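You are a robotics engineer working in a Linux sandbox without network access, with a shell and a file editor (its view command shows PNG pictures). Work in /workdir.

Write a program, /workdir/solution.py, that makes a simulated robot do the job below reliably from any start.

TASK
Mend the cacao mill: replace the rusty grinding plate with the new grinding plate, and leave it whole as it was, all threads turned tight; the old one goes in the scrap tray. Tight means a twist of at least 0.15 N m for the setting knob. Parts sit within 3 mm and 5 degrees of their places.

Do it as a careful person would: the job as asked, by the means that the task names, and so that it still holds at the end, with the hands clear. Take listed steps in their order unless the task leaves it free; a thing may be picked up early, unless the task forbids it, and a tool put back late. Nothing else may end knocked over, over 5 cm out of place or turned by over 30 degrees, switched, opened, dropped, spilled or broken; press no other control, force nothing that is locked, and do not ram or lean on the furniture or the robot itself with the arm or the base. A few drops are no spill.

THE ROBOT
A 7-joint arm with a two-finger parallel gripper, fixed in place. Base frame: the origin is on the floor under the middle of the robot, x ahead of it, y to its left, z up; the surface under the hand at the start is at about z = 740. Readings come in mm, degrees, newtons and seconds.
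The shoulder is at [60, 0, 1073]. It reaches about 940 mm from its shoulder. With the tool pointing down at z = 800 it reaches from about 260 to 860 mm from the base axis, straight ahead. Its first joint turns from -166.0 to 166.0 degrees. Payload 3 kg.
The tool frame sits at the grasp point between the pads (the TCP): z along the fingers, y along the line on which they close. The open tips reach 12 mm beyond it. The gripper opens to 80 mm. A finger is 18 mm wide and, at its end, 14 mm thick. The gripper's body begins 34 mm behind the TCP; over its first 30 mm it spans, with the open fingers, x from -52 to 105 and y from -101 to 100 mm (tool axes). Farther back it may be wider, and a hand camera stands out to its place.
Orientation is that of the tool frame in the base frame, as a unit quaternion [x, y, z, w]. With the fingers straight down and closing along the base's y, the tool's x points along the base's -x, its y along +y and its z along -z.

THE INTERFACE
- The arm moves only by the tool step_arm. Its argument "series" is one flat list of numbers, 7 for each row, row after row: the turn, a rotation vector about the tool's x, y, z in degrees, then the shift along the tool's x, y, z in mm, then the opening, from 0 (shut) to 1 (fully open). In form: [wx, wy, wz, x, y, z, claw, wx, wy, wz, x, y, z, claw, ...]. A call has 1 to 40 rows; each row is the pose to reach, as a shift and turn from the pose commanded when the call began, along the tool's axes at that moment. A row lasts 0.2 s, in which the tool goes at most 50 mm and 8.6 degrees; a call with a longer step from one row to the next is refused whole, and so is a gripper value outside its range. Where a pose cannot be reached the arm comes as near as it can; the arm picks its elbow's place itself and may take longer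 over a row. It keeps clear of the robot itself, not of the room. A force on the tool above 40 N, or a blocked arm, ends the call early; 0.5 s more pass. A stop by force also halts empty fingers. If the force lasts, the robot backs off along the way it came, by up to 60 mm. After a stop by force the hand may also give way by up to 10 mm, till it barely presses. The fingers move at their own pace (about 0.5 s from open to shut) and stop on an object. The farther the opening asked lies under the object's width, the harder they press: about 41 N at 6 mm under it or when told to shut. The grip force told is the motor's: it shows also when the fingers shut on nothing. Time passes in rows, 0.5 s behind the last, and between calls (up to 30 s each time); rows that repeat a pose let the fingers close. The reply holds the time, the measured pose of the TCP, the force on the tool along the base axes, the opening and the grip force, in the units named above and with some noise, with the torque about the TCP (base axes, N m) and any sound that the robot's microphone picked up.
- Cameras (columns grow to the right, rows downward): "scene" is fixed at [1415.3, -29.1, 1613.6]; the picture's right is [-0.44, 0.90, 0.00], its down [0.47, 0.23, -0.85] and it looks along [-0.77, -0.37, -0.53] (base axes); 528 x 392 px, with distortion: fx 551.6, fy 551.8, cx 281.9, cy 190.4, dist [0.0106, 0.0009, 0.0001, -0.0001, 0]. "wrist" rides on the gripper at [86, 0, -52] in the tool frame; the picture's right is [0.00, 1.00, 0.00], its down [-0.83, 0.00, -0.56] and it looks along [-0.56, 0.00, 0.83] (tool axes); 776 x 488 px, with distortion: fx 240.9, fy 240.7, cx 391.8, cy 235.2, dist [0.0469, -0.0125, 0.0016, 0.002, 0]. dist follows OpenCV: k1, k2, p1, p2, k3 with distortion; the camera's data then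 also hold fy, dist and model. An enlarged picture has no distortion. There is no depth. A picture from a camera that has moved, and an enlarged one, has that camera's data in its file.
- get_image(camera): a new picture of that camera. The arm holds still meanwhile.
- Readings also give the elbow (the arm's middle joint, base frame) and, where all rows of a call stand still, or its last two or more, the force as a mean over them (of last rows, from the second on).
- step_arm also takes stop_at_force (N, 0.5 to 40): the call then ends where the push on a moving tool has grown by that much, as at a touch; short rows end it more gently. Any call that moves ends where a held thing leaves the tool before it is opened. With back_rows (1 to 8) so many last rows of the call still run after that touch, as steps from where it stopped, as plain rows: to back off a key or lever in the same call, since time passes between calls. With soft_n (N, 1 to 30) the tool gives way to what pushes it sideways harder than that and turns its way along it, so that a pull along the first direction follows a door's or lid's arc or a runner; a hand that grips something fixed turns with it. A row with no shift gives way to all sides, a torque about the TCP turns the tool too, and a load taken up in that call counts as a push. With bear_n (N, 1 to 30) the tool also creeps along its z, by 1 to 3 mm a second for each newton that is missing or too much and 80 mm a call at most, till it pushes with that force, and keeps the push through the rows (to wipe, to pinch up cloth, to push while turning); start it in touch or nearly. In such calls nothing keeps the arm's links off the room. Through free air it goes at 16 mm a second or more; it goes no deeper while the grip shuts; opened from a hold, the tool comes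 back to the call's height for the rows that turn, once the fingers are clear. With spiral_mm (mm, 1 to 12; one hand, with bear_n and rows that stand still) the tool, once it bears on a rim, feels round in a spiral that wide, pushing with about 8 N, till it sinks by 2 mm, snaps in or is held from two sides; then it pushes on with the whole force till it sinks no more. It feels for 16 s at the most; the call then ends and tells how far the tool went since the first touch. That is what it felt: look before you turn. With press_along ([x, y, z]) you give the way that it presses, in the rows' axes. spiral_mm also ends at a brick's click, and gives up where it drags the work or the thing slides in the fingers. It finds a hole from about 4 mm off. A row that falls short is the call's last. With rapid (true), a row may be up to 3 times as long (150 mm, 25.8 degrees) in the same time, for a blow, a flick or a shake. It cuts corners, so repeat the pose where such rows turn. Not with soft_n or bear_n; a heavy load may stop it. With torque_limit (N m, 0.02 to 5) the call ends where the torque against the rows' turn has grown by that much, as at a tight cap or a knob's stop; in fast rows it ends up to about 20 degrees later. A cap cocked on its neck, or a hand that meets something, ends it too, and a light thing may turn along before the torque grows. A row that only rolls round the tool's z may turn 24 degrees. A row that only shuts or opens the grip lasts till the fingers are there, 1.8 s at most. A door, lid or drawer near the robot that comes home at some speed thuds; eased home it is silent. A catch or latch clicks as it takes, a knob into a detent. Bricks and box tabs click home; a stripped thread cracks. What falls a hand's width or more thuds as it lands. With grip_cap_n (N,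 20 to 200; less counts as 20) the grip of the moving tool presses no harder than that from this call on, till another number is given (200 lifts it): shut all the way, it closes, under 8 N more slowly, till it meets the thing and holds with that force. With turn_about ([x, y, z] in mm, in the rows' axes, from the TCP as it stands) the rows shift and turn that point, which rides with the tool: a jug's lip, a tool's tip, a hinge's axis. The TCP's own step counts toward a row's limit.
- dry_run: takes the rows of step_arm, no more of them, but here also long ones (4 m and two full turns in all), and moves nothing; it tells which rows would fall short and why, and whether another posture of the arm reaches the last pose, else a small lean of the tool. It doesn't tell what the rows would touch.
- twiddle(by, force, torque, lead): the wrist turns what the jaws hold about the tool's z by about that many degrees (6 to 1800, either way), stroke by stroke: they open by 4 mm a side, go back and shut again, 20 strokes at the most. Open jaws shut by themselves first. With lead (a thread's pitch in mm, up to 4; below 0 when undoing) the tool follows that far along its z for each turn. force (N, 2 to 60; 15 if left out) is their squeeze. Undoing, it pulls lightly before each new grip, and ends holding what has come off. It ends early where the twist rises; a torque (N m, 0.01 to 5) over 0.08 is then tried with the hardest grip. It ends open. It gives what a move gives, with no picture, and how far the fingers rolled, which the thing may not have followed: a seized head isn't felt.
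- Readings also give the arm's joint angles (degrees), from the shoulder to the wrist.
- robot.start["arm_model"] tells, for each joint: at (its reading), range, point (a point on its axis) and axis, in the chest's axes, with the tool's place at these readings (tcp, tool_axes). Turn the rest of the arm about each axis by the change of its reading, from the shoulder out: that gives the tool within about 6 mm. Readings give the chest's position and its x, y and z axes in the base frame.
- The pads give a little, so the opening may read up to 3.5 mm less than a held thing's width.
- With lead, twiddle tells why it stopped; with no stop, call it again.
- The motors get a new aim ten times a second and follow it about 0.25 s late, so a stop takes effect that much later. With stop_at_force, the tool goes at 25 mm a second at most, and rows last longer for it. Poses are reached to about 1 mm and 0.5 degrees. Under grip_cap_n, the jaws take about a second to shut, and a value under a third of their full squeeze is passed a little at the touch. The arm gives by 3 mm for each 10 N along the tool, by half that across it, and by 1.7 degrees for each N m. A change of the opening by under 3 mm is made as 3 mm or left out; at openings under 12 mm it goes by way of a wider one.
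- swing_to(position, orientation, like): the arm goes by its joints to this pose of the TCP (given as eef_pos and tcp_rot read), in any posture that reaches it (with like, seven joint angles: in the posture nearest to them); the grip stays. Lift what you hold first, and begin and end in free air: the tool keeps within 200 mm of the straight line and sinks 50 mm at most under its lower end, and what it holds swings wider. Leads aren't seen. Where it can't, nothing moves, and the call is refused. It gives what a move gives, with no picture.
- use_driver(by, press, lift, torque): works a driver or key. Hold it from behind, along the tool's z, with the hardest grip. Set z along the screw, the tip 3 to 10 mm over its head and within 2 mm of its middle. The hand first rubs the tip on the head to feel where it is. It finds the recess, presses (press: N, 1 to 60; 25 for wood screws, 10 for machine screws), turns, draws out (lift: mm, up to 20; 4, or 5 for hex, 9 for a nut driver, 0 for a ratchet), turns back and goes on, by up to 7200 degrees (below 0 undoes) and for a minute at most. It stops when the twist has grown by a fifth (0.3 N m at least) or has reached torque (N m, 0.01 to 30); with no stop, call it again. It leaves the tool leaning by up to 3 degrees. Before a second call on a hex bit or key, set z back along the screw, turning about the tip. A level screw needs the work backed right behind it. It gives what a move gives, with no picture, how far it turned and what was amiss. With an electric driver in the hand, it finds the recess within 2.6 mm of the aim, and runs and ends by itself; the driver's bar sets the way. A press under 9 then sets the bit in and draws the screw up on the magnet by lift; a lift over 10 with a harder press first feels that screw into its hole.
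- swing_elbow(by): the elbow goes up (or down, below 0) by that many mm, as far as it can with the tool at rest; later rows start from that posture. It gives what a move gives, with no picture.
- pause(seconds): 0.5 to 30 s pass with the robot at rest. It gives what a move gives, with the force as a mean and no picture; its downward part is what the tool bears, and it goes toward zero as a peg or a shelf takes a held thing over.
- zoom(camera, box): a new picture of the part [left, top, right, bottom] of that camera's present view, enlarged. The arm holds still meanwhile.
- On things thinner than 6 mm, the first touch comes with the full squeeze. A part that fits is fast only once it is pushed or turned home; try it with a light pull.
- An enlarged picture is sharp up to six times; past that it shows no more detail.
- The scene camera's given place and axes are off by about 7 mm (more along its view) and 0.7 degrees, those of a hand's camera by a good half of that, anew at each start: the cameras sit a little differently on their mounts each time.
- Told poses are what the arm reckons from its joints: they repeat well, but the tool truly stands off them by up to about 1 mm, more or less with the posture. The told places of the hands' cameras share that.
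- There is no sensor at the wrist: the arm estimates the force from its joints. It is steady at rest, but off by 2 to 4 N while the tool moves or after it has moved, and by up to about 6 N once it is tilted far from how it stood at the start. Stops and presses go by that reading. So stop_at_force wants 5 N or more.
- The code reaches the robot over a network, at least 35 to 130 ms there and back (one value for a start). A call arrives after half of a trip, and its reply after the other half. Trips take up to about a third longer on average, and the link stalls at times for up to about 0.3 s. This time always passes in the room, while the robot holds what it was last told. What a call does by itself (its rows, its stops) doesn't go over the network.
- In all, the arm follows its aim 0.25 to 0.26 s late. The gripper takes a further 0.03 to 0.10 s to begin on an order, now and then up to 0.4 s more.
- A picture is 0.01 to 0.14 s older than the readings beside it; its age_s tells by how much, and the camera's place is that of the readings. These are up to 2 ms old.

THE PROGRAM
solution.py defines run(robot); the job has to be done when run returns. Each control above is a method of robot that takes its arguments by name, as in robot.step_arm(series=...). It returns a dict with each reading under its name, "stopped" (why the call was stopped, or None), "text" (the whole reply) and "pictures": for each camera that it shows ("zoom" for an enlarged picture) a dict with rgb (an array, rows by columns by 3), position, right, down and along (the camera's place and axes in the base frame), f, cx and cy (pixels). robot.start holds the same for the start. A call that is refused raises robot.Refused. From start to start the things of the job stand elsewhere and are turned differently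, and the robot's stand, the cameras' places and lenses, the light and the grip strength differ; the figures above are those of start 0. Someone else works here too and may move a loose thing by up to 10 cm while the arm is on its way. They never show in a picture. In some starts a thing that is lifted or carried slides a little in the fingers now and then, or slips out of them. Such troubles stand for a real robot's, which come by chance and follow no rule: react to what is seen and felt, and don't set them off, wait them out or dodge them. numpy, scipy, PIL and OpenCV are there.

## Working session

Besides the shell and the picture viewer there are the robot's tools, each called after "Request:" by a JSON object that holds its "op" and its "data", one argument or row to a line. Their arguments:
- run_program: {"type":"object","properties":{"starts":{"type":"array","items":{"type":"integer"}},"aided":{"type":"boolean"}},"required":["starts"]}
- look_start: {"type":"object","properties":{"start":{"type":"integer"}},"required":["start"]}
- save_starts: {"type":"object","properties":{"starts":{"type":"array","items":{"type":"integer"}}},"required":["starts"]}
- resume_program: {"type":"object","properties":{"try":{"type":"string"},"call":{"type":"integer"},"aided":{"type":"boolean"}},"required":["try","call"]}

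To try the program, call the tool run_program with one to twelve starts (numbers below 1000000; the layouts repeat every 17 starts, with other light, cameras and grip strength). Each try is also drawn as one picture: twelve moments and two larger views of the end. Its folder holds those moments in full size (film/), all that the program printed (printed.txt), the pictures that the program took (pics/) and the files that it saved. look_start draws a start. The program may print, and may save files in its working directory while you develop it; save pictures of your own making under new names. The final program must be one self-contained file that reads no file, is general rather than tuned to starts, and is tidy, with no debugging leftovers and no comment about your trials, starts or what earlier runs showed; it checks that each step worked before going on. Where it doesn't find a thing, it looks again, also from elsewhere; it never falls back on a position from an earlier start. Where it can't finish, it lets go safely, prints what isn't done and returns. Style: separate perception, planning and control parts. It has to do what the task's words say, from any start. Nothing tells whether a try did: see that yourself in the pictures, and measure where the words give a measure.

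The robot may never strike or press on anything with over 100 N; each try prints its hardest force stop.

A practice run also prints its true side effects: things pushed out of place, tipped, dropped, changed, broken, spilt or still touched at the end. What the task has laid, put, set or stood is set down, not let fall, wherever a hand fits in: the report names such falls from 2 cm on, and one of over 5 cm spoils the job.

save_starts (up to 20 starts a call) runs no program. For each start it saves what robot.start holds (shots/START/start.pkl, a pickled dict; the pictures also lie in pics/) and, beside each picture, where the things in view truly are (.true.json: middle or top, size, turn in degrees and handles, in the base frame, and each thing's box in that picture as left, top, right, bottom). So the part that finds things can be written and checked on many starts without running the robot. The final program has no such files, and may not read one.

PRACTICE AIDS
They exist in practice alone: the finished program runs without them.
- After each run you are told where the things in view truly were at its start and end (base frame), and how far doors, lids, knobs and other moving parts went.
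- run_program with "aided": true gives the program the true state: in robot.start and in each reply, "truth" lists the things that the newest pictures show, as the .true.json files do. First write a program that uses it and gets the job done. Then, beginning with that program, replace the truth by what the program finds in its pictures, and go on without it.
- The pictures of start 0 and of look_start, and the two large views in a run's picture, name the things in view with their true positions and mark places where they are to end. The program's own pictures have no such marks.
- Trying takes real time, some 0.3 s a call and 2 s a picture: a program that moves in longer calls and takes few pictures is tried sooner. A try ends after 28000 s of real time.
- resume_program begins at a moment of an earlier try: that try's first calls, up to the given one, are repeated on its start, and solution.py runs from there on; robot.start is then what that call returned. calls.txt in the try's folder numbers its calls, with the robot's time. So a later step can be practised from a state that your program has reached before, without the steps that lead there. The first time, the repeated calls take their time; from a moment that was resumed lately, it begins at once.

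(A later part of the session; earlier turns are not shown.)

Request:
{"op": "run_program", "data": {
  "starts": [213,218,400,401,402,403,404,405,406,407,408,409],
  "aided": true
}}

```text
start 213: the program ran to its end; ended at 849 s after 383 calls; force stops 0; side effects: none; picture: runs/052_start213/film.png
truly, at the start (base frame, mm): grinding plate middle [687.0, -93.0, 760.0], turned 46.0 degrees; mill runner middle [793.0, 133.0, 851.0], turned -135.0 degrees; copper hopper middle [793.0, 133.0, 850.0], turned -135.0 degrees; mill crank middle [765.0, 105.0, 898.0], turned -135.0 degrees; setting knob middle [793.0, 133.0, 905.0], turned -135.0 degrees; rusty grinding plate middle [793.0, 133.0, 806.0], turned -135.0 degrees; scrap top [567.0, -37.0, 756.0], turned -135.0 degrees; scrap tray middle [567.0, -37.0, 762.0], turned -135.0 degrees
truly, at the end (base frame, mm): grinding plate middle [794.0, 133.0, 806.0], turned 45.0 degrees; mill runner middle [793.0, 133.0, 851.0], turned -134.0 degrees; copper hopper middle [794.0, 134.0, 850.0], turned -132.0 degrees; mill crank middle [765.0, 106.0, 899.0], turned -136.0 degrees; setting knob middle [794.0, 133.0, 904.0], turned -99.0 degrees; rusty grinding plate middle [579.0, -25.0, 764.0], turned 170.0 degrees; scrap top [567.0, -37.0, 756.0], turned -135.0 degrees; cacao mill stand middle [794.0, 133.0, 830.0], turned -135.0 degrees; cacao mill work board middle [765.0, 161.0, 746.0], turned -135.0 degrees; leaflet middle [998.0, -9.0, 873.0], turned -137.0 degrees; scrap tray middle [567.0, -37.0, 762.0], turned -135.0 degrees
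Done: find the mill, the tray and the new plate
Done: unscrew the setting knob
Done: take off the crank
Done: take off the runner and hopper
Done: put the rusty plate in the scrap tray
Done: fit the new plate
Done: fit the runner and hopper
Done: fit the crank
Done: screw the setting knob tight
Done: see that the rusty plate is still in the tray

start 218: the program ran to its end; ended at 849 s after 389 calls; force stops 0; side effects: none; picture: runs/052_start218/film.png
truly, at the start (base frame, mm): grinding plate middle [766.0, -83.0, 757.0], turned 50.0 degrees; mill runner middle [758.0, 98.0, 851.0], turned -135.0 degrees; copper hopper middle [758.0, 98.0, 850.0], turned -135.0 degrees; mill crank middle [730.0, 69.0, 898.0], turned -135.0 degrees; setting knob middle [758.0, 98.0, 905.0], turned -135.0 degrees; rusty grinding plate middle [758.0, 98.0, 806.0], turned -135.0 degrees; scrap top [532.0, -72.0, 756.0], turned -135.0 degrees; scrap tray middle [532.0, -72.0, 762.0], turned -135.0 degrees; cacao mill stand middle [758.0, 98.0, 830.0], turned -135.0 degrees; cacao mill work board middle [730.0, 126.0, 746.0], turned -135.0 degrees
truly, at the end (base frame, mm): grinding plate middle [759.0, 98.0, 806.0], turned 44.0 degrees; mill runner middle [758.0, 97.0, 851.0], turned -133.0 degrees; copper hopper middle [758.0, 97.0, 850.0], turned -133.0 degrees; mill crank middle [731.0, 69.0, 899.0], turned -135.0 degrees; setting knob middle [758.0, 98.0, 904.0], turned -98.0 degrees; rusty grinding plate middle [543.0, -60.0, 764.0], turned 180.0 degrees; scrap top [532.0, -72.0, 756.0], turned -135.0 degrees; cacao mill stand middle [758.0, 98.0, 830.0], turned -135.0 degrees; cacao mill work board middle [730.0, 126.0, 746.0], turned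 -135.0 degrees; leaflet middle [884.0, -184.0, 873.0], turned -131.0 degrees
Done: find the mill, the tray and the new plate
Done: unscrew the setting knob
Done: take off the crank
Done: take off the runner and hopper
Done: put the rusty plate in the scrap tray
Done: fit the new plate
Done: fit the runner and hopper
Done: fit the crank
Done: screw the setting knob tight
Done: see that the rusty plate is still in the tray

start 400: the program ran to its end; ended at 864 s after 393 calls; force stops 0; side effects: none; picture: runs/052_start400/film.png
truly, at the start (base frame, mm): grinding plate middle [687.0, -93.0, 760.0], turned 46.0 degrees; mill runner middle [793.0, 133.0, 851.0], turned -135.0 degrees; copper hopper middle [793.0, 133.0, 850.0], turned -135.0 degrees; mill crank middle [765.0, 105.0, 898.0], turned -135.0 degrees; setting knob middle [793.0, 133.0, 905.0], turned -135.0 degrees; rusty grinding plate middle [793.0, 133.0, 806.0], turned -135.0 degrees; scrap top [567.0, -37.0, 756.0], turned -135.0 degrees; folded teal t-shirt middle [350.0, -234.0, 771.0], turned -134.0 degrees; scrap tray middle [567.0, -37.0, 762.0], turned -135.0 degrees; folded white t-shirt middle [351.0, -230.0, 750.0], turned -136.0 degrees
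truly, at the end (base frame, mm): grinding plate middle [794.0, 133.0, 806.0], turned 45.0 degrees; mill runner middle [793.0, 133.0, 851.0], turned -133.0 degrees; copper hopper middle [794.0, 133.0, 850.0], turned -133.0 degrees; mill crank middle [765.0, 105.0, 899.0], turned -135.0 degrees; setting knob middle [793.0, 133.0, 904.0], turned -105.0 degrees; rusty grinding plate middle [578.0, -26.0, 764.0], turned 170.0 degrees; scrap top [567.0, -37.0, 756.0], turned -135.0 degrees; cacao mill stand middle [793.0, 133.0, 830.0], turned -135.0 degrees; cacao mill work board middle [765.0, 161.0, 746.0], turned -135.0 degrees; leaflet middle [998.0, -9.0, 873.0], turned -137.0 degrees; scrap tray middle [567.0, -37.0, 762.0], turned -135.0 degrees
Done: find the mill, the tray and the new plate
Done: unscrew the setting knob
Done: take off the crank
Done: take off the runner and hopper
Done: put the rusty plate in the scrap tray
Done: fit the new plate
Done: fit the runner and hopper
Done: fit the crank
Done: screw the setting knob tight
Done: see that the rusty plate is still in the tray

start 401: the program ran to its end; ended at 886 s after 432 calls; force stops 0; side effects: none; picture: runs/052_start401/film.png
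truly, at the start (base frame, mm): grinding plate middle [650.0, 174.0, 760.0], turned 161.0 degrees; mill runner middle [717.0, 305.0, 851.0], turned -90.0 degrees; copper hopper middle [717.0, 305.0, 850.0], turned -90.0 degrees; mill crank middle [717.0, 265.0, 898.0], turned -90.0 degrees; setting knob middle [717.0, 305.0, 905.0], turned -90.0 degrees; rusty grinding plate middle [717.0, 305.0, 806.0], turned -90.0 degrees; scrap top [764.0, 140.0, 756.0], turned 86.0 degrees
truly, at the end (base frame, mm): grinding plate middle [716.0, 305.0, 806.0], turned -180.0 degrees; mill runner middle [716.0, 304.0, 851.0], turned -90.0 degrees; copper hopper middle [716.0, 304.0, 850.0], turned -90.0 degrees; mill crank middle [715.0, 265.0, 899.0], turned -92.0 degrees; setting knob middle [716.0, 305.0, 904.0], turned 90.0 degrees; rusty grinding plate middle [761.0, 119.0, 764.0], turned 124.0 degrees; scrap top [764.0, 140.0, 756.0], turned 86.0 degrees; cacao mill stand middle [716.0, 305.0, 830.0], turned -90.0 degrees; cacao mill work board middle [677.0, 305.0, 746.0], turned -90.0 degrees; scrap tray middle [764.0, 140.0, 762.0], turned 86.0 degrees
Done: find the mill, the tray and the new plate
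Done: unscrew the setting knob
Done: take off the crank
Done: take off the runner and hopper
Setback: the rusty plate slipped out of the fingers
Done: put the rusty plate in the scrap tray
Done: fit the new plate
Done: fit the runner and hopper
Done: fit the crank
Done: screw the setting knob tight
Done: see that the rusty plate is still in the tray

start 402: the program ran to its end; ended at 825 s after 369 calls; force stops 0; side effects: none; picture: runs/052_start402/film.png
truly, at the start (base frame, mm): grinding plate middle [469.0, -568.0, 760.0], turned -136.0 degrees; mill runner middle [705.0, -467.0, 851.0], turned -180.0 degrees; copper hopper middle [705.0, -467.0, 850.0], turned -180.0 degrees; mill crank middle [665.0, -467.0, 898.0], turned -180.0 degrees; setting knob middle [705.0, -467.0, 905.0], turned -180.0 degrees; rusty grinding plate middle [705.0, -467.0, 806.0], turned -180.0 degrees; scrap top [425.0, -427.0, 756.0], turned -180.0 degrees; folded teal t-shirt middle [132.0, -413.0, 771.0], turned -179.0 degrees; folded white t-shirt middle [135.0, -411.0, 750.0], turned 179.0 degrees; scrap tray middle [425.0, -427.0, 762.0], turned -180.0 degrees
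truly, at the end (base frame, mm): grinding plate middle [705.0, -467.0, 806.0], turned -90.0 degrees; mill runner middle [705.0, -467.0, 851.0], turned -178.0 degrees; copper hopper middle [705.0, -466.0, 850.0], turned -178.0 degrees; mill crank middle [666.0, -466.0, 899.0], turned 180.0 degrees; setting knob middle [705.0, -467.0, 904.0], turned 151.0 degrees; rusty grinding plate middle [428.0, -443.0, 764.0], turned 20.0 degrees; scrap top [425.0, -427.0, 756.0], turned -180.0 degrees; cacao mill stand middle [705.0, -467.0, 830.0], turned -180.0 degrees; cacao mill work board middle [705.0, -427.0, 746.0], turned -180.0 degrees; scrap tray middle [425.0, -427.0, 762.0], turned -180.0 degrees
Done: find the mill, the tray and the new plate
Done: unscrew the setting knob
Done: take off the crank
Done: take off the runner and hopper
Done: put the rusty plate in the scrap tray
Done: fit the new plate
Done: fit the runner and hopper
Done: fit the crank
Done: screw the setting knob tight
Done: see that the rusty plate is still in the tray

start 403: the program ran to its end; ended at 887 s after 401 calls; force stops 0; side effects: none; picture: runs/052_start403/film.png
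truly, at the start (base frame, mm): grinding plate middle [136.0, 629.0, 760.0], turned 111.0 degrees; mill runner middle [8.0, 723.0, 851.0], turned -45.0 degrees; copper hopper middle [8.0, 723.0, 850.0], turned -45.0 degrees; mill crank middle [37.0, 694.0, 898.0], turned -45.0 degrees; setting knob middle [8.0, 723.0, 905.0], turned -45.0 degrees; rusty grinding plate middle [8.0, 723.0, 806.0], turned -45.0 degrees; scrap top [178.0, 496.0, 756.0], turned -45.0 degrees; scrap tray middle [178.0, 496.0, 762.0], turned -45.0 degrees; cacao mill stand middle [8.0, 723.0, 830.0], turned -45.0 degrees; cacao mill work board middle [-20.0, 694.0, 746.0], turned -45.0 degrees
truly, at the end (base frame, mm): grinding plate middle [8.0, 723.0, 806.0], turned 135.0 degrees; mill runner middle [8.0, 723.0, 851.0], turned -46.0 degrees; copper hopper middle [7.0, 723.0, 850.0], turned -46.0 degrees; mill crank middle [34.0, 694.0, 899.0], turned -48.0 degrees; setting knob middle [8.0, 723.0, 904.0], turned -18.0 degrees; rusty grinding plate middle [168.0, 508.0, 764.0], turned -90.0 degrees; scrap top [178.0, 497.0, 756.0], turned -45.0 degrees; cacao mill stand middle [8.0, 723.0, 830.0], turned -45.0 degrees; cacao mill work board middle [-20.0, 694.0, 746.0], turned -45.0 degrees
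Done: find the mill, the tray and the new plate
Done: unscrew the setting knob
Done: take off the crank
Done: take off the runner and hopper
Done: put the rusty plate in the scrap tray
Done: fit the new plate
Done: fit the runner and hopper
Done: fit the crank
Done: screw the setting knob tight
Done: see that the rusty plate is still in the tray

start 404: the program ran to its end; ended at 860 s after 374 calls; force stops 0; side effects: none; picture: runs/052_start404/film.png
truly, at the start (base frame, mm): grinding plate middle [438.0, -428.0, 760.0], turned -122.0 degrees; mill runner middle [605.0, -467.0, 851.0], turned -180.0 degrees; copper hopper middle [605.0, -467.0, 850.0], turned -180.0 degrees; mill crank middle [565.0, -467.0, 898.0], turned -180.0 degrees; setting knob middle [605.0, -467.0, 905.0], turned -180.0 degrees; rusty grinding plate middle [605.0, -467.0, 806.0], turned -180.0 degrees; scrap top [415.0, -580.0, 756.0], turned -151.0 degrees
truly, at the end (base frame, mm): grinding plate middle [605.0, -467.0, 806.0], turned 0.0 degrees; mill runner middle [605.0, -466.0, 851.0], turned -177.0 degrees; copper hopper middle [606.0, -466.0, 850.0], turned -177.0 degrees; mill crank middle [566.0, -467.0, 899.0], turned -179.0 degrees; setting knob middle [605.0, -467.0, 904.0], turned -150.0 degrees; rusty grinding plate middle [430.0, -573.0, 764.0], turned -170.0 degrees; scrap top [415.0, -580.0, 756.0], turned -151.0 degrees; cacao mill stand middle [605.0, -467.0, 830.0], turned -180.0 degrees; cacao mill work board middle [605.0, -427.0, 746.0], turned -180.0 degrees; scrap tray middle [415.0, -580.0, 762.0], turned -151.0 degrees
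Done: find the mill, the tray and the new plate
Done: unscrew the setting knob
Done: take off the crank
Done: take off the runner and hopper
Done: put the rusty plate in the scrap tray
Done: fit the new plate
Done: fit the runner and hopper
Done: fit the crank
Done: screw the setting knob tight
Done: see that the rusty plate is still in the tray

start 405: the program ran to its end; ended at 893 s after 407 calls; force stops 0; side effects: none; picture: runs/052_start405/film.png
truly, at the start (base frame, mm): grinding plate middle [766.0, -83.0, 757.0], turned 50.0 degrees; mill runner middle [758.0, 98.0, 851.0], turned -135.0 degrees; copper hopper middle [758.0, 98.0, 850.0], turned -135.0 degrees; mill crank middle [730.0, 69.0, 898.0], turned -135.0 degrees; setting knob middle [758.0, 98.0, 905.0], turned -135.0 degrees; rusty grinding plate middle [758.0, 98.0, 806.0], turned -135.0 degrees; scrap top [532.0, -72.0, 756.0], turned -135.0 degrees; folded teal t-shirt middle [315.0, -269.0, 771.0], turned -134.0 degrees; folded white t-shirt middle [316.0, -266.0, 750.0], turned -136.0 degrees
truly, at the end (base frame, mm): grinding plate middle [758.0, 98.0, 806.0], turned 135.0 degrees; mill runner middle [757.0, 97.0, 851.0], turned -134.0 degrees; copper hopper middle [757.0, 97.0, 850.0], turned -134.0 degrees; mill crank middle [729.0, 70.0, 899.0], turned -136.0 degrees; setting knob middle [758.0, 98.0, 904.0], turned -108.0 degrees; rusty grinding plate middle [543.0, -61.0, 764.0], turned -180.0 degrees; scrap top [532.0, -72.0, 756.0], turned -135.0 degrees; cacao mill stand middle [758.0, 98.0, 830.0], turned -135.0 degrees; cacao mill work board middle [730.0, 126.0, 746.0], turned -135.0 degrees; leaflet middle [884.0, -184.0, 873.0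], turned -131.0 degrees; scrap tray middle [532.0, -72.0, 762.0], turned -135.0 degrees
Done: find the mill, the tray and the new plate
Done: unscrew the setting knob
Done: take off the crank
Done: take off the runner and hopper
Done: put the rusty plate in the scrap tray
Done: fit the new plate
Done: fit the runner and hopper
Done: fit the crank
Done: screw the setting knob tight
Done: see that the rusty plate is still in the tray

start 406: the program ran to its end; ended at 924 s after 415 calls; force stops 0; side effects: none; picture: runs/052_start406/film.png
truly, at the start (base frame, mm): grinding plate middle [570.0, -486.0, 760.0], turned 84.0 degrees; mill runner middle [705.0, -467.0, 851.0], turned 180.0 degrees; copper hopper middle [705.0, -467.0, 850.0], turned -180.0 degrees; mill crank middle [665.0, -467.0, 898.0], turned 180.0 degrees; setting knob middle [705.0, -467.0, 905.0], turned -180.0 degrees; rusty grinding plate middle [705.0, -467.0, 806.0], turned 180.0 degrees; scrap top [425.0, -427.0, 756.0], turned -180.0 degrees; folded teal t-shirt middle [132.0, -413.0, 771.0], turned -179.0 degrees; folded white t-shirt middle [135.0, -411.0, 750.0], turned 179.0 degrees
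truly, at the end (base frame, mm): grinding plate middle [706.0, -467.0, 806.0], turned 89.0 degrees; mill runner middle [705.0, -467.0, 851.0], turned -179.0 degrees; copper hopper middle [704.0, -467.0, 850.0], turned -179.0 degrees; mill crank middle [666.0, -466.0, 899.0], turned 178.0 degrees; setting knob middle [705.0, -466.0, 904.0], turned 148.0 degrees; rusty grinding plate middle [425.0, -443.0, 764.0], turned 40.0 degrees; scrap top [425.0, -427.0, 756.0], turned -180.0 degrees; cacao mill stand middle [705.0, -466.0, 830.0], turned 180.0 degrees; cacao mill work board middle [705.0, -427.0, 746.0], turned -180.0 degrees; leaflet middle [651.0, -744.0, 873.0], turned 175.0 degrees; scrap tray middle [425.0, -427.0, 762.0], turned -180.0 degrees
Done: find the mill, the tray and the new plate
Done: unscrew the setting knob
Done: take off the crank
Done: take off the runner and hopper
Done: put the rusty plate in the scrap tray
Done: fit the new plate
Done: fit the runner and hopper
Done: fit the crank
Done: screw the setting knob tight
Done: see that the rusty plate is still in the tray

start 407: the program ran to its end; ended at 803 s after 356 calls; force stops 0; side effects: none; picture: runs/052_start407/film.png
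truly, at the start (base frame, mm): grinding plate middle [783.0, -74.0, 760.0], turned -179.0 degrees; mill runner middle [829.0, 98.0, 851.0], turned -135.0 degrees; copper hopper middle [829.0, 98.0, 850.0], turned -135.0 degrees; mill crank middle [800.0, 69.0, 898.0], turned -135.0 degrees; setting knob middle [829.0, 98.0, 905.0], turned -135.0 degrees; rusty grinding plate middle [829.0, 98.0, 806.0], turned -135.0 degrees; scrap top [602.0, -72.0, 756.0], turned -135.0 degrees; scrap tray middle [602.0, -72.0, 762.0], turned -135.0 degrees; folded teal t-shirt middle [385.0, -269.0, 771.0], turned -134.0 degrees
truly, at the end (base frame, mm): grinding plate middle [829.0, 98.0, 806.0], turned -135.0 degrees; mill runner middle [829.0, 98.0, 851.0], turned -134.0 degrees; copper hopper middle [829.0, 98.0, 850.0], turned -134.0 degrees; mill crank middle [802.0, 70.0, 899.0], turned -135.0 degrees; setting knob middle [829.0, 98.0, 904.0], turned -92.0 degrees; rusty grinding plate middle [614.0, -60.0, 764.0], turned 170.0 degrees; scrap top [603.0, -72.0, 756.0], turned -135.0 degrees; cacao mill stand middle [829.0, 98.0, 830.0], turned -135.0 degrees; cacao mill work board middle [801.0, 126.0, 746.0], turned -135.0 degrees; leaflet middle [977.0, -164.0, 873.0], turned -123.0 degrees; scrap tray middle [603.0, -72.0, 762.0], turned -135.0 degrees
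Done: find the mill, the tray and the new plate
Done: unscrew the setting knob
Done: take off the crank
Done: take off the runner and hopper
Done: put the rusty plate in the scrap tray
Done: fit the new plate
Done: fit the runner and hopper
Done: fit the crank
Done: screw the setting knob tight
Done: see that the rusty plate is still in the tray

start 408: the program ran to its end; ended at 914 s after 392 calls; force stops 0; side effects: none; picture: runs/052_start408/film.png
truly, at the start (base frame, mm): grinding plate middle [469.0, -557.0, 760.0], turned -30.0 degrees; mill runner middle [605.0, -467.0, 851.0], turned 180.0 degrees; copper hopper middle [605.0, -467.0, 850.0], turned 180.0 degrees; mill crank middle [565.0, -467.0, 898.0], turned 180.0 degrees; setting knob middle [605.0, -467.0, 905.0], turned -180.0 degrees; rusty grinding plate middle [605.0, -467.0, 806.0], turned 180.0 degrees; scrap top [325.0, -427.0, 756.0], turned -180.0 degrees
truly, at the end (base frame, mm): grinding plate middle [605.0, -468.0, 806.0], turned 0.0 degrees; mill runner middle [604.0, -468.0, 851.0], turned -178.0 degrees; copper hopper middle [605.0, -468.0, 850.0], turned -178.0 degrees; mill crank middle [565.0, -468.0, 899.0], turned 180.0 degrees; setting knob middle [605.0, -467.0, 904.0], turned -97.0 degrees; rusty grinding plate middle [341.0, -428.0, 764.0], turned 130.0 degrees; scrap top [325.0, -427.0, 756.0], turned 180.0 degrees; cacao mill stand middle [605.0, -467.0, 830.0], turned 180.0 degrees; cacao mill work board middle [605.0, -427.0, 746.0], turned -180.0 degrees; scrap tray middle [325.0, -427.0, 762.0], turned 180.0 degrees
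Done: find the mill, the tray and the new plate
Done: unscrew the setting knob
Done: take off the crank
Done: take off the runner and hopper
Done: put the rusty plate in the scrap tray
Done: fit the new plate
Done: fit the runner and hopper
Done: fit the crank
Done: screw the setting knob tight
Done: see that the rusty plate is still in the tray

start 409: the program ran to its end; ended at 962 s after 434 calls; force stops 0; side effects: none; picture: runs/052_start409/film.png
truly, at the start (base frame, mm): grinding plate middle [638.0, 185.0, 755.0], turned -44.0 degrees; mill runner middle [783.0, 95.0, 851.0], turned 90.0 degrees; copper hopper middle [783.0, 95.0, 850.0], turned 90.0 degrees; mill crank middle [783.0, 135.0, 898.0], turned 90.0 degrees; setting knob middle [783.0, 95.0, 905.0], turned 90.0 degrees; rusty grinding plate middle [783.0, 95.0, 806.0], turned 90.0 degrees; scrap top [823.0, 375.0, 756.0], turned 90.0 degrees
truly, at the end (base frame, mm): grinding plate middle [782.0, 95.0, 806.0], turned -90.0 degrees; mill runner middle [782.0, 95.0, 851.0], turned 91.0 degrees; copper hopper middle [782.0, 94.0, 850.0], turned 91.0 degrees; mill crank middle [783.0, 134.0, 899.0], turned 89.0 degrees; setting knob middle [783.0, 95.0, 904.0], turned 65.0 degrees; rusty grinding plate middle [823.0, 358.0, 764.0], turned -110.0 degrees; scrap top [823.0, 375.0, 756.0], turned 90.0 degrees; cacao mill stand middle [783.0, 95.0, 830.0], turned 90.0 degrees; cacao mill work board middle [823.0, 95.0, 746.0], turned 90.0 degrees; leaflet middle [469.0, 210.0, 873.0], turned 91.0 degrees
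Done: find the mill, the tray and the new plate
Done: unscrew the setting knob
Done: take off the crank
Done: take off the runner and hopper
Done: put the rusty plate in the scrap tray
Setback: the new plate slipped out of the fingers
Done: fit the new plate
Done: fit the runner and hopper
Done: fit the crank
Done: screw the setting knob tight
Done: see that the rusty plate is still in the tray
```

```bash
cd /workdir && ls dev/src && wc -l dev/src/*.py && python dev/brief.py 052 | head -150
```

```text
00_head.py
10_things.py
20_perception.py
30_planning.py
40_control.py
50_task.py
  132 dev/src/00_head.py
  333 dev/src/10_things.py
  507 dev/src/20_perception.py
  357 dev/src/30_planning.py
  109 dev/src/40_control.py
  515 dev/src/50_task.py
 1953 total
== 052_start213
  32.2 calibrated [ 0.8  5.  -3.5] [-0.2  0.1 -0.3] err [ 2.2 -0.2 -0.2] yaw -0.3 tilt 0/0 751.7568245921279 0.6233726657025687
 336.5   measure crank err [ 1.1 -1.3  3.1] yaw -0.1 tilt 2/5 sup 0.80 #30
 496.7   measure runner err [2.5 0.3 0.4] yaw 3.8 tilt 0/0 sup 0.67 #54
 549.4   feel False [-0.  0. 83.] [-0.9  0.   0.8]
 557.9   spiral [794.2 132.2 891. ] sank
 601.6   spiral [795.7 135.4 888.8] sank
  min gap 88 twiddles 14 min sup mill' 0.35 crank 0.65 scrap 0.53 new p 0.74 setti 0.62 runne 0.67 rusty 0.74 hoppe 0.86
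== 052_start218
  30.4 calibrated [ 2.3  0.7 -3.5] [ 0. -0.  0.] err [ 1.3 -0.3  0.6] yaw 0.3 tilt 0/0 752.5676708398125 0.6858559180302383
  38.0   measure crank err [1.2 1.3 3.9] yaw 1.0 tilt 3/2 sup 0.67 #12
  38.0   measure new plate err [ 3.7 -0.3  0.9] yaw -0.6 tilt 20/21 sup 0.74 #16
 331.6   measure crank err [-0.2 -2.1  3. ] yaw 0.5 tilt 3/5 sup 0.82 #30
 503.1   feel False [-0.2 -0.3 13.7] [-0.2 -0.2 -0.7]
 506.3   spiral [758.7  98.3 816.6] sank
 551.8   feel False [-0.4 -0.2 82.7] [ 0.   2.2 -2.9]
 560.0   spiral [759.6  97.6 892.4] sank
 564.1   measure runner err [0.9 0.3 1.2] yaw 2.5 tilt 0/0 sup 0.74 #67
 602.4   spiral [760.4  98.4 889.8] sank
 637.2   feel False [ 0.4  0.2 12.6] [0.7 1.8 0.2]
 640.6   spiral [758.8  98.6 922.9] sank
 847.3   measure scrap tray err [ 3.2 -1.3 -1.1] yaw 0.2 tilt 0/0 sup 0.58 #89
 847.3   measure rusty plate err [ 3.9 -0.7  0. ] yaw 0.1 tilt 0/0 sup 0.76 #90
  min gap 61 twiddles 14 min sup mill' 0.64 crank 0.66 scrap 0.54 new p 0.74 setti 0.63 runne 0.65 rusty 0.76 hoppe 0.91
== 052_start400
  33.2 calibrated [ 2.5 -1.  -5.2] [-0.2  0.2 -0. ] err [-0.3 -0.5  0.3] yaw 0.3 tilt 0/0 752.2861088782817 0.6544519136557647
  40.7   measure crank err [0.2 0.  3.9] yaw 1.3 tilt 3/2 sup 0.67 #12
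 339.0   measure crank err [-0.8 -2.1  4. ] yaw 0.4 tilt 2/5 sup 0.79 #30
 602.7   held crank err [-0.4 -0.4  1.1] yaw 0.8 tilt 1/0 ('slid', array([ 2.9,  0. , -1.6]), 0.0) sup 0.81 #69
 620.5   measure crank err [-1.  -0.8  3.1] yaw -0.1 tilt 2/5 sup 0.80 #72
  min gap 86 twiddles 14 min sup mill' 0.5 crank 0.65 scrap 0.52 new p 0.75 setti 0.62 runne 0.58 rusty 0.73 hoppe 0.85
== 052_start401
  31.8 calibrated [-2.7 -3.4  4.6] [ 0.1  0.3 -0. ] err [-0.4  0.8 -0.3] yaw -0.1 tilt 0/0 751.6741624848632 0.6616400031033213
 395.5    !! stopped in row 17: the held thing left the tool [] [716.2, 304.6, 927.0] [2.2, 3.1, 1.1] [34.3, 50.7, 0.6, 65.8, -39.9, 82.6, -58.1]
 395.5 TROUBLE ('the rusty plate slipped out of the fingers',)
 395.5 BACK_OFF
 398.6 FIND rusty plate
 398.6   measure rusty plate err [ 0.6 -1.  -0.1] yaw 4.6 tilt 0/16 sup 0.64 #44
 410.3   measure rusty plate err [-1.2  1.5 -0.6] yaw -15.1 tilt 0/16 sup 0.59 #45
 413.9   measure rusty plate err [-1.4  1.  -1.2] yaw -29.0 tilt 0/16 sup 0.59 #46
 417.2   measure rusty plate err [-1.3  1.1 -1.5] yaw -16.1 tilt 0/16 sup 0.60 #47
 420.6   measure rusty plate err [-1.4  1.2 -1.5] yaw -37.4 tilt 0/16 sup 0.60 #48
 424.0   measure rusty plate err [-1.3  1.1 -1.3] yaw -17.0 tilt 0/16 sup 0.59 #49
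 427.4   measure rusty plate err [-1.2  0.8 -1.2] yaw -31.6 tilt 0/16 sup 0.60 #50
 430.8   measure rusty plate err [-1.2  0.8 -1.2] yaw -33.8 tilt 0/16 sup 0.60 #51
 440.4   measure rusty plate err [-1.1  1.3 -1.6] yaw -37.4 tilt 0/16 sup 0.52 #52
 451.3   held rusty plate err [-0.6  3.2 -3. ] yaw -36.7 tilt 0/10 ('slid', array([0.4, 0. , 0.4]), 0.5) sup 0.51 #53
 456.2   held rusty plate err [ 0.5  2.9 -2.4] yaw -34.6 tilt 0/10 ('slid', array([-0.7,  0. ,  0.1]), 0.3) sup 0.51 #55
 574.5   feel False [ 0.2 -0.1 82.9] [ 2.   1.5 -1.7]
 583.1   spiral [716.3 306.  891.2] sank
 605.9   measure crank err [-0.4  2.9 -1.7] yaw 0.9 tilt 1/0 sup 0.66 #77
 614.9   held crank err [-0.5  0.1 -0.9] yaw -1.0 tilt 1/1 ('slid', array([ 3.8,  0. , -1.2]), 0.0) sup 0.80 #78
 618.8   measure mill's stand NONE true [716.0, 305.0, 830.0] yaw -90.0 tilt 0 sup 0.00 #79
 618.8 FIND mill's stand
 618.8   measure mill's stand NONE true [716.0, 305.0, 830.0] yaw -90.0 tilt 0 sup 0.00 #81
 618.8   measure mill's stand NONE true [716.0, 305.0, 830.0] yaw -90.0 tilt 0 sup 0.16 #82
 618.8   measure mill's stand NONE true [716.0, 305.0, 830.0] yaw -90.0 tilt 0 sup 0.11 #83
 618.8   measure mill's stand NONE true [716.0, 305.0, 830.0] yaw -90.0 tilt 0 sup 0.09 #84
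 618.8   measure mill's stand NONE true [716.0, 305.0, 830.0] yaw -90.0 tilt 0 sup 0.13 #85
 646.8   spiral [715.7 308.3 888.7] sank
  min gap 84 twiddles 13 min sup mill' 0.51 crank 0.66 scrap 0.5 new p 0.8 setti 0.65 runne 0.66 rusty 0.51 hoppe 0.88
== 052_start402
  32.0 calibrated [-0.8  3.1  1.6] [0.1 0.  0.1] err [-0.8  0.4  0.8] yaw 0.4 tilt 0/0 752.7634795881601 0.6693154933163403
 326.6   measure crank err [-0.5 -0.2  3.3] yaw 0.8 tilt 2/5 sup 0.81 #32
 480.6   feel False [1.2 0.5 8. ] [ 8.5 -2.7 -4.8]
 497.9   spiral [ 704.2 -465.5  815.4] None
 568.4   held crank err [ 0.4 -0.4  1.7] yaw 0.2 tilt 0/0 ('slid', array([ 2.6,  0. , -1.5]), 0.0) sup 0.79 #68
 582.8   measure crank err [0.1 0.5 2.9] yaw 0.1 tilt 3/5 sup 0.85 #71
 613.3   feel False [ 0.2  0.  12.9] [0.  0.4 0.2]
 616.9   spiral [ 704.6 -467.7  922.5] sank
  min gap 70 twiddles 14 min sup mill' 0.67 crank 0.64 scrap 0.61 new p 0.74 setti 0.63 runne 0.72 rusty 0.77 hoppe 0.89
== 052_start403
  28.2 calibrated [-1.1  1.6  8.7] [-0.4 -0.1  0. ] err [ 1.1  0.4 -0.1] yaw -0.0 tilt 0/0 751.8864988977639 0.6880618630307502
  39.1   measure crank err [-1.2  1.1  5.4] yaw -0.5 tilt 1/2 sup 0.65 #12
 542.2   feel False [-0.2  0.4 82.9] [ 0.8 -0.5 -3.5]
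 551.0   spiral [  9.7 724.3 891.8] sank
 607.1   spiral [ 12.3 725.2 903.2] sank
 616.6   spiral [  7.2 722.7 890.2] sank
 659.5   feel False [-0.2  0.5 13.3] [ 2.   1.7 -0.8]
 664.4   spiral [  9.4 722.1 921.4] sank
  min gap 50 twiddles 14 min sup mill' 0.49 crank 0.65 scrap 0.56 new p 0.72 setti 0.64 runne 0.69 rusty 0.75 hoppe 0.91
== 052_start404
  35.1 calibrated [ 5.  -2.3 -2.9] [-0.1  0.5  0.2] err [-0.2 -1.   0.1] yaw -0.1 tilt 0/0 752.1496872304706 0.6373836336354536
  43.0   measure crank err [ 0.1 -0.5  3.9] yaw 0.6 tilt 3/2 sup 0.68 #12
 345.4   measure crank err [-2.1 -1.5  2.9] yaw 0.1 tilt 3/5 sup 0.81 #30
 589.9   held crank err [-0.4 -0.3  0.2] yaw -0.4 tilt 1/0 ('slid', array([ 2.7,  0. , -1.9]), 0.0) sup 0.81 #66
 613.6   spiral [ 608.5 -466.2  888.6] sank
  min gap 46 twiddles 14 min sup mill' 0.6 crank 0.66 scrap 0.59 new p 0.77 setti 0.64 runne 0.7 rusty 0.81 hoppe 0.89
== 052_start405
  32.3 calibrated [-0.1 -2.1  1.9] [-0.1 -0.   0.2] err [-0.8 -0.8 -0. ] yaw -0.2 tilt 0/0 751.9846937973504 0.6327024600650443
 614.9   measure mill's stand NONE true [758.0, 98.0, 830.0] yaw -135.0 tilt 0 sup 0.00 #73
 614.9 FIND mill's stand
 614.9   measure mill's stand NONE true [758.0, 98.0, 830.0] yaw -135.0 tilt 0 sup 0.00 #75
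 643.4   spiral [758.1  97.1 888.7] sank
  min gap 62 twiddles 14 min sup mill' 0.52 crank 0.65 scrap 0.56 new p 0.74 setti 0.64 runne 0.74 rusty 0.75 hoppe 0.86
== 052_start406
  32.3 calibrated [ 1.1 -0.9  1.8] [-0.2  0.3 -0.2] err [ 0.3 -1.6  0.4] yaw -0.1 tilt 0/0 752.3791205907584 0.6893370589748273
 385.8   measure runner err [ 0.2 -1.5  1.4] yaw -2.1 tilt 0/0 sup 0.82 #39
 506.0   spiral [ 704.6 -467.7  818.3] sank
 510.2   spiral [ 704.7 -467.5  818.2] sank
 514.2   spiral [ 704.  -466.9  818.3] sank
 514.2 BACK_OFF
 537.5   feel False [-0.1  0.2 12.9] [-0.7  1.  -3.8]
 539.9   spiral [ 705.  -467.8  817.9] stopped in row 9: it sank and bears again, or is held from two sides
 548.5   measure runner err [ 0.2 -1.7  0.7] yaw 3.2 tilt 0/0 sup 0.66 #59
 587.1   feel False [ 0.4 -0.1 83.2] [-1.6  1.3 -3.1]
 595.6   spiral [ 704.8 -467.3  893.6] sank
 629.2   measure mill's stand NONE true [705.0, -467.0, 830.0] yaw 180.0 tilt 0 sup 0.00 #72
 629.2 FIND mill's stand
 629.2   measure mill's stand NONE true [705.0, -467.0, 830.0] yaw 180.0 tilt 0 sup 0.00 #74
 661.7   spiral [ 707.1 -468.4  889.6] sank
 697.8   feel False [ 0.1  0.1 12. ] [-1.1  0.4  1. ]
 702.2   spiral [ 704.6 -467.2  922.2] sank
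  min gap 80 twiddles 14 min sup mill' 0.63 crank 0.64 scrap 0.59 new p 0.77 setti 0.66 runne 0.66 rusty 0.79 hoppe 0.91
== 052_start407
  33.3 calibrated [-1.2 -0.7 -3.7] [0.1 0.  0.1] err [1.  1.3 0.4] yaw 0.5 tilt 0/0 752.3955308357228 0.6392765791258596
  41.0   measure new plate err [2.8 2.9 0.6] yaw 0.4 tilt 0/0 sup 0.81 #17
 515.9   feel False [ 0.3 -0.  82.6] [-0.7  1.8 -0.7]
 524.6   spiral [829.9  98.3 892.1] sank
 548.1   measure crank err [ 3.   3.  -2.3] yaw 1.3 tilt 1/0 sup 0.66 #66
 557.2   held crank err [1. 1. 0.] yaw 0.6 tilt 1/0 ('slid', array([ 2.9,  0. , -1.3]), 0.0) sup 0.80 #67
 801.1   measure rusty plate err [ 3.4  1.6 -0.8] yaw 0.2 tilt 0/0 sup 0.79 #85
  min gap 87 twiddles 14 min sup mill' 0.58 crank 0.66 scrap 0.52 new p 0.81 setti 0.62 runne 0.64 rusty 0.79 hoppe 0.91
== 052_start408
  33.2 calibrated [-2.2 -2.  -5.2] [-0.   0.3 -0. ] err [-0.4 -0.8 -0.3] yaw 0.2 tilt 0/0 751.695762083423 0.628785934080394
  40.9   measure crank err [ 0.4 -0.3  3.2] yaw 1.6 tilt 4/2 sup 0.64 #12
  40.9   measure new plate NONE true [469.0, -557.0, 760.0] yaw -30.0 tilt 0 sup 0.10 #16
  40.9   measure new plate NONE true [469.0, -557.0, 760.0] yaw -30.0 tilt 0 sup 0.09 #17
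  40.9   measure new plate NONE true [469.0, -557.0, 760.0] yaw -30.0 tilt 0 sup 0.20 #18
  40.9   measure new plate NONE true [469.0, -557.0, 760.0] yaw -30.0 tilt 0 sup 0.12 #19
 338.8    !! it turns too hard, or the strokes slip, at about 0.58 N m [] [604.6, -467.2, 927.5] [1.6, 0.4, -1.3] [-37.0, 38.5, -4.7, 83.7, 3.5, 58.1, -51.3]
 390.6   held setting knob err [-0.2 -1.3  1.1] yaw 0.0 tilt 0/0 ('slid', array([-0.4,  0. ,  2.7]), 0.0) sup 0.72 #32
 408.5   measure crank err [-2.1 -1.6  3.3] yaw 0.6 tilt 2/5 sup 0.76 #36
 644.9   measure crank err [ 2.9 -1.  -1.5] yaw 0.1 tilt 1/0 sup 0.64 #71
 654.3   held crank err [-0.1 -0.7 -0.2] yaw 1.0 tilt 1/0 ('slid', array([ 3.5,  0. , -1.5]), 0.0) sup 0.80 #72
 669.3   spiral [ 607.8 -468.1  889.1] sank
  min gap 79 twiddles 15 min sup mill' 0.48 crank 0.64 scrap 0.56 new p 0.77 setti 0.64 runne 0.68 rusty 0.73 hoppe 0.86
== 052_start409
  46.4 calibrated [-1.8 -2.1 -4.6] [ 0.5  0.2 -0.4] err [-0.3 -0.2  0.6] yaw 0.1 tilt 0/0 752.5612304105982 0.6919321971537822
 512.2    !! stopped in row 8: the held thing left the tool [] [761.1, 235.2, 815.2] [-3.2, -0.5, -1.6] [30.0, 60.9, -3.9, 64.6, -40.4, 70.0, -58.9]
 512.2 TROUBLE ('the new plate slipped out of the fingers',)
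 512.2 BACK_OFF
 515.1 FIND new plate
 525.5   fallen {} new plate err [-1.  -0.6  0.7] yaw 0.5 tilt 0/0 sup 0.76 #58
 619.0   held runner err [ 0.6 -0.4  0.2] yaw 0.5 tilt 0/0 ('slid', array([-0.1,  0. ,  3.4]), 0.0) sup 0.72 #75
 627.2   feel False [ 0.   0.5 98.9] [-1.4  0.7 -2.6]
 636.7   spiral [783.1  94.4 909.2] None
 654.7   spiral [782.7  95.1 895. ] None
 665.7   measure crank NONE true [816.0, -142.0, 775.0] yaw 85.0 tilt 0 sup 0.14 #79
 670.5 FIND crank
```

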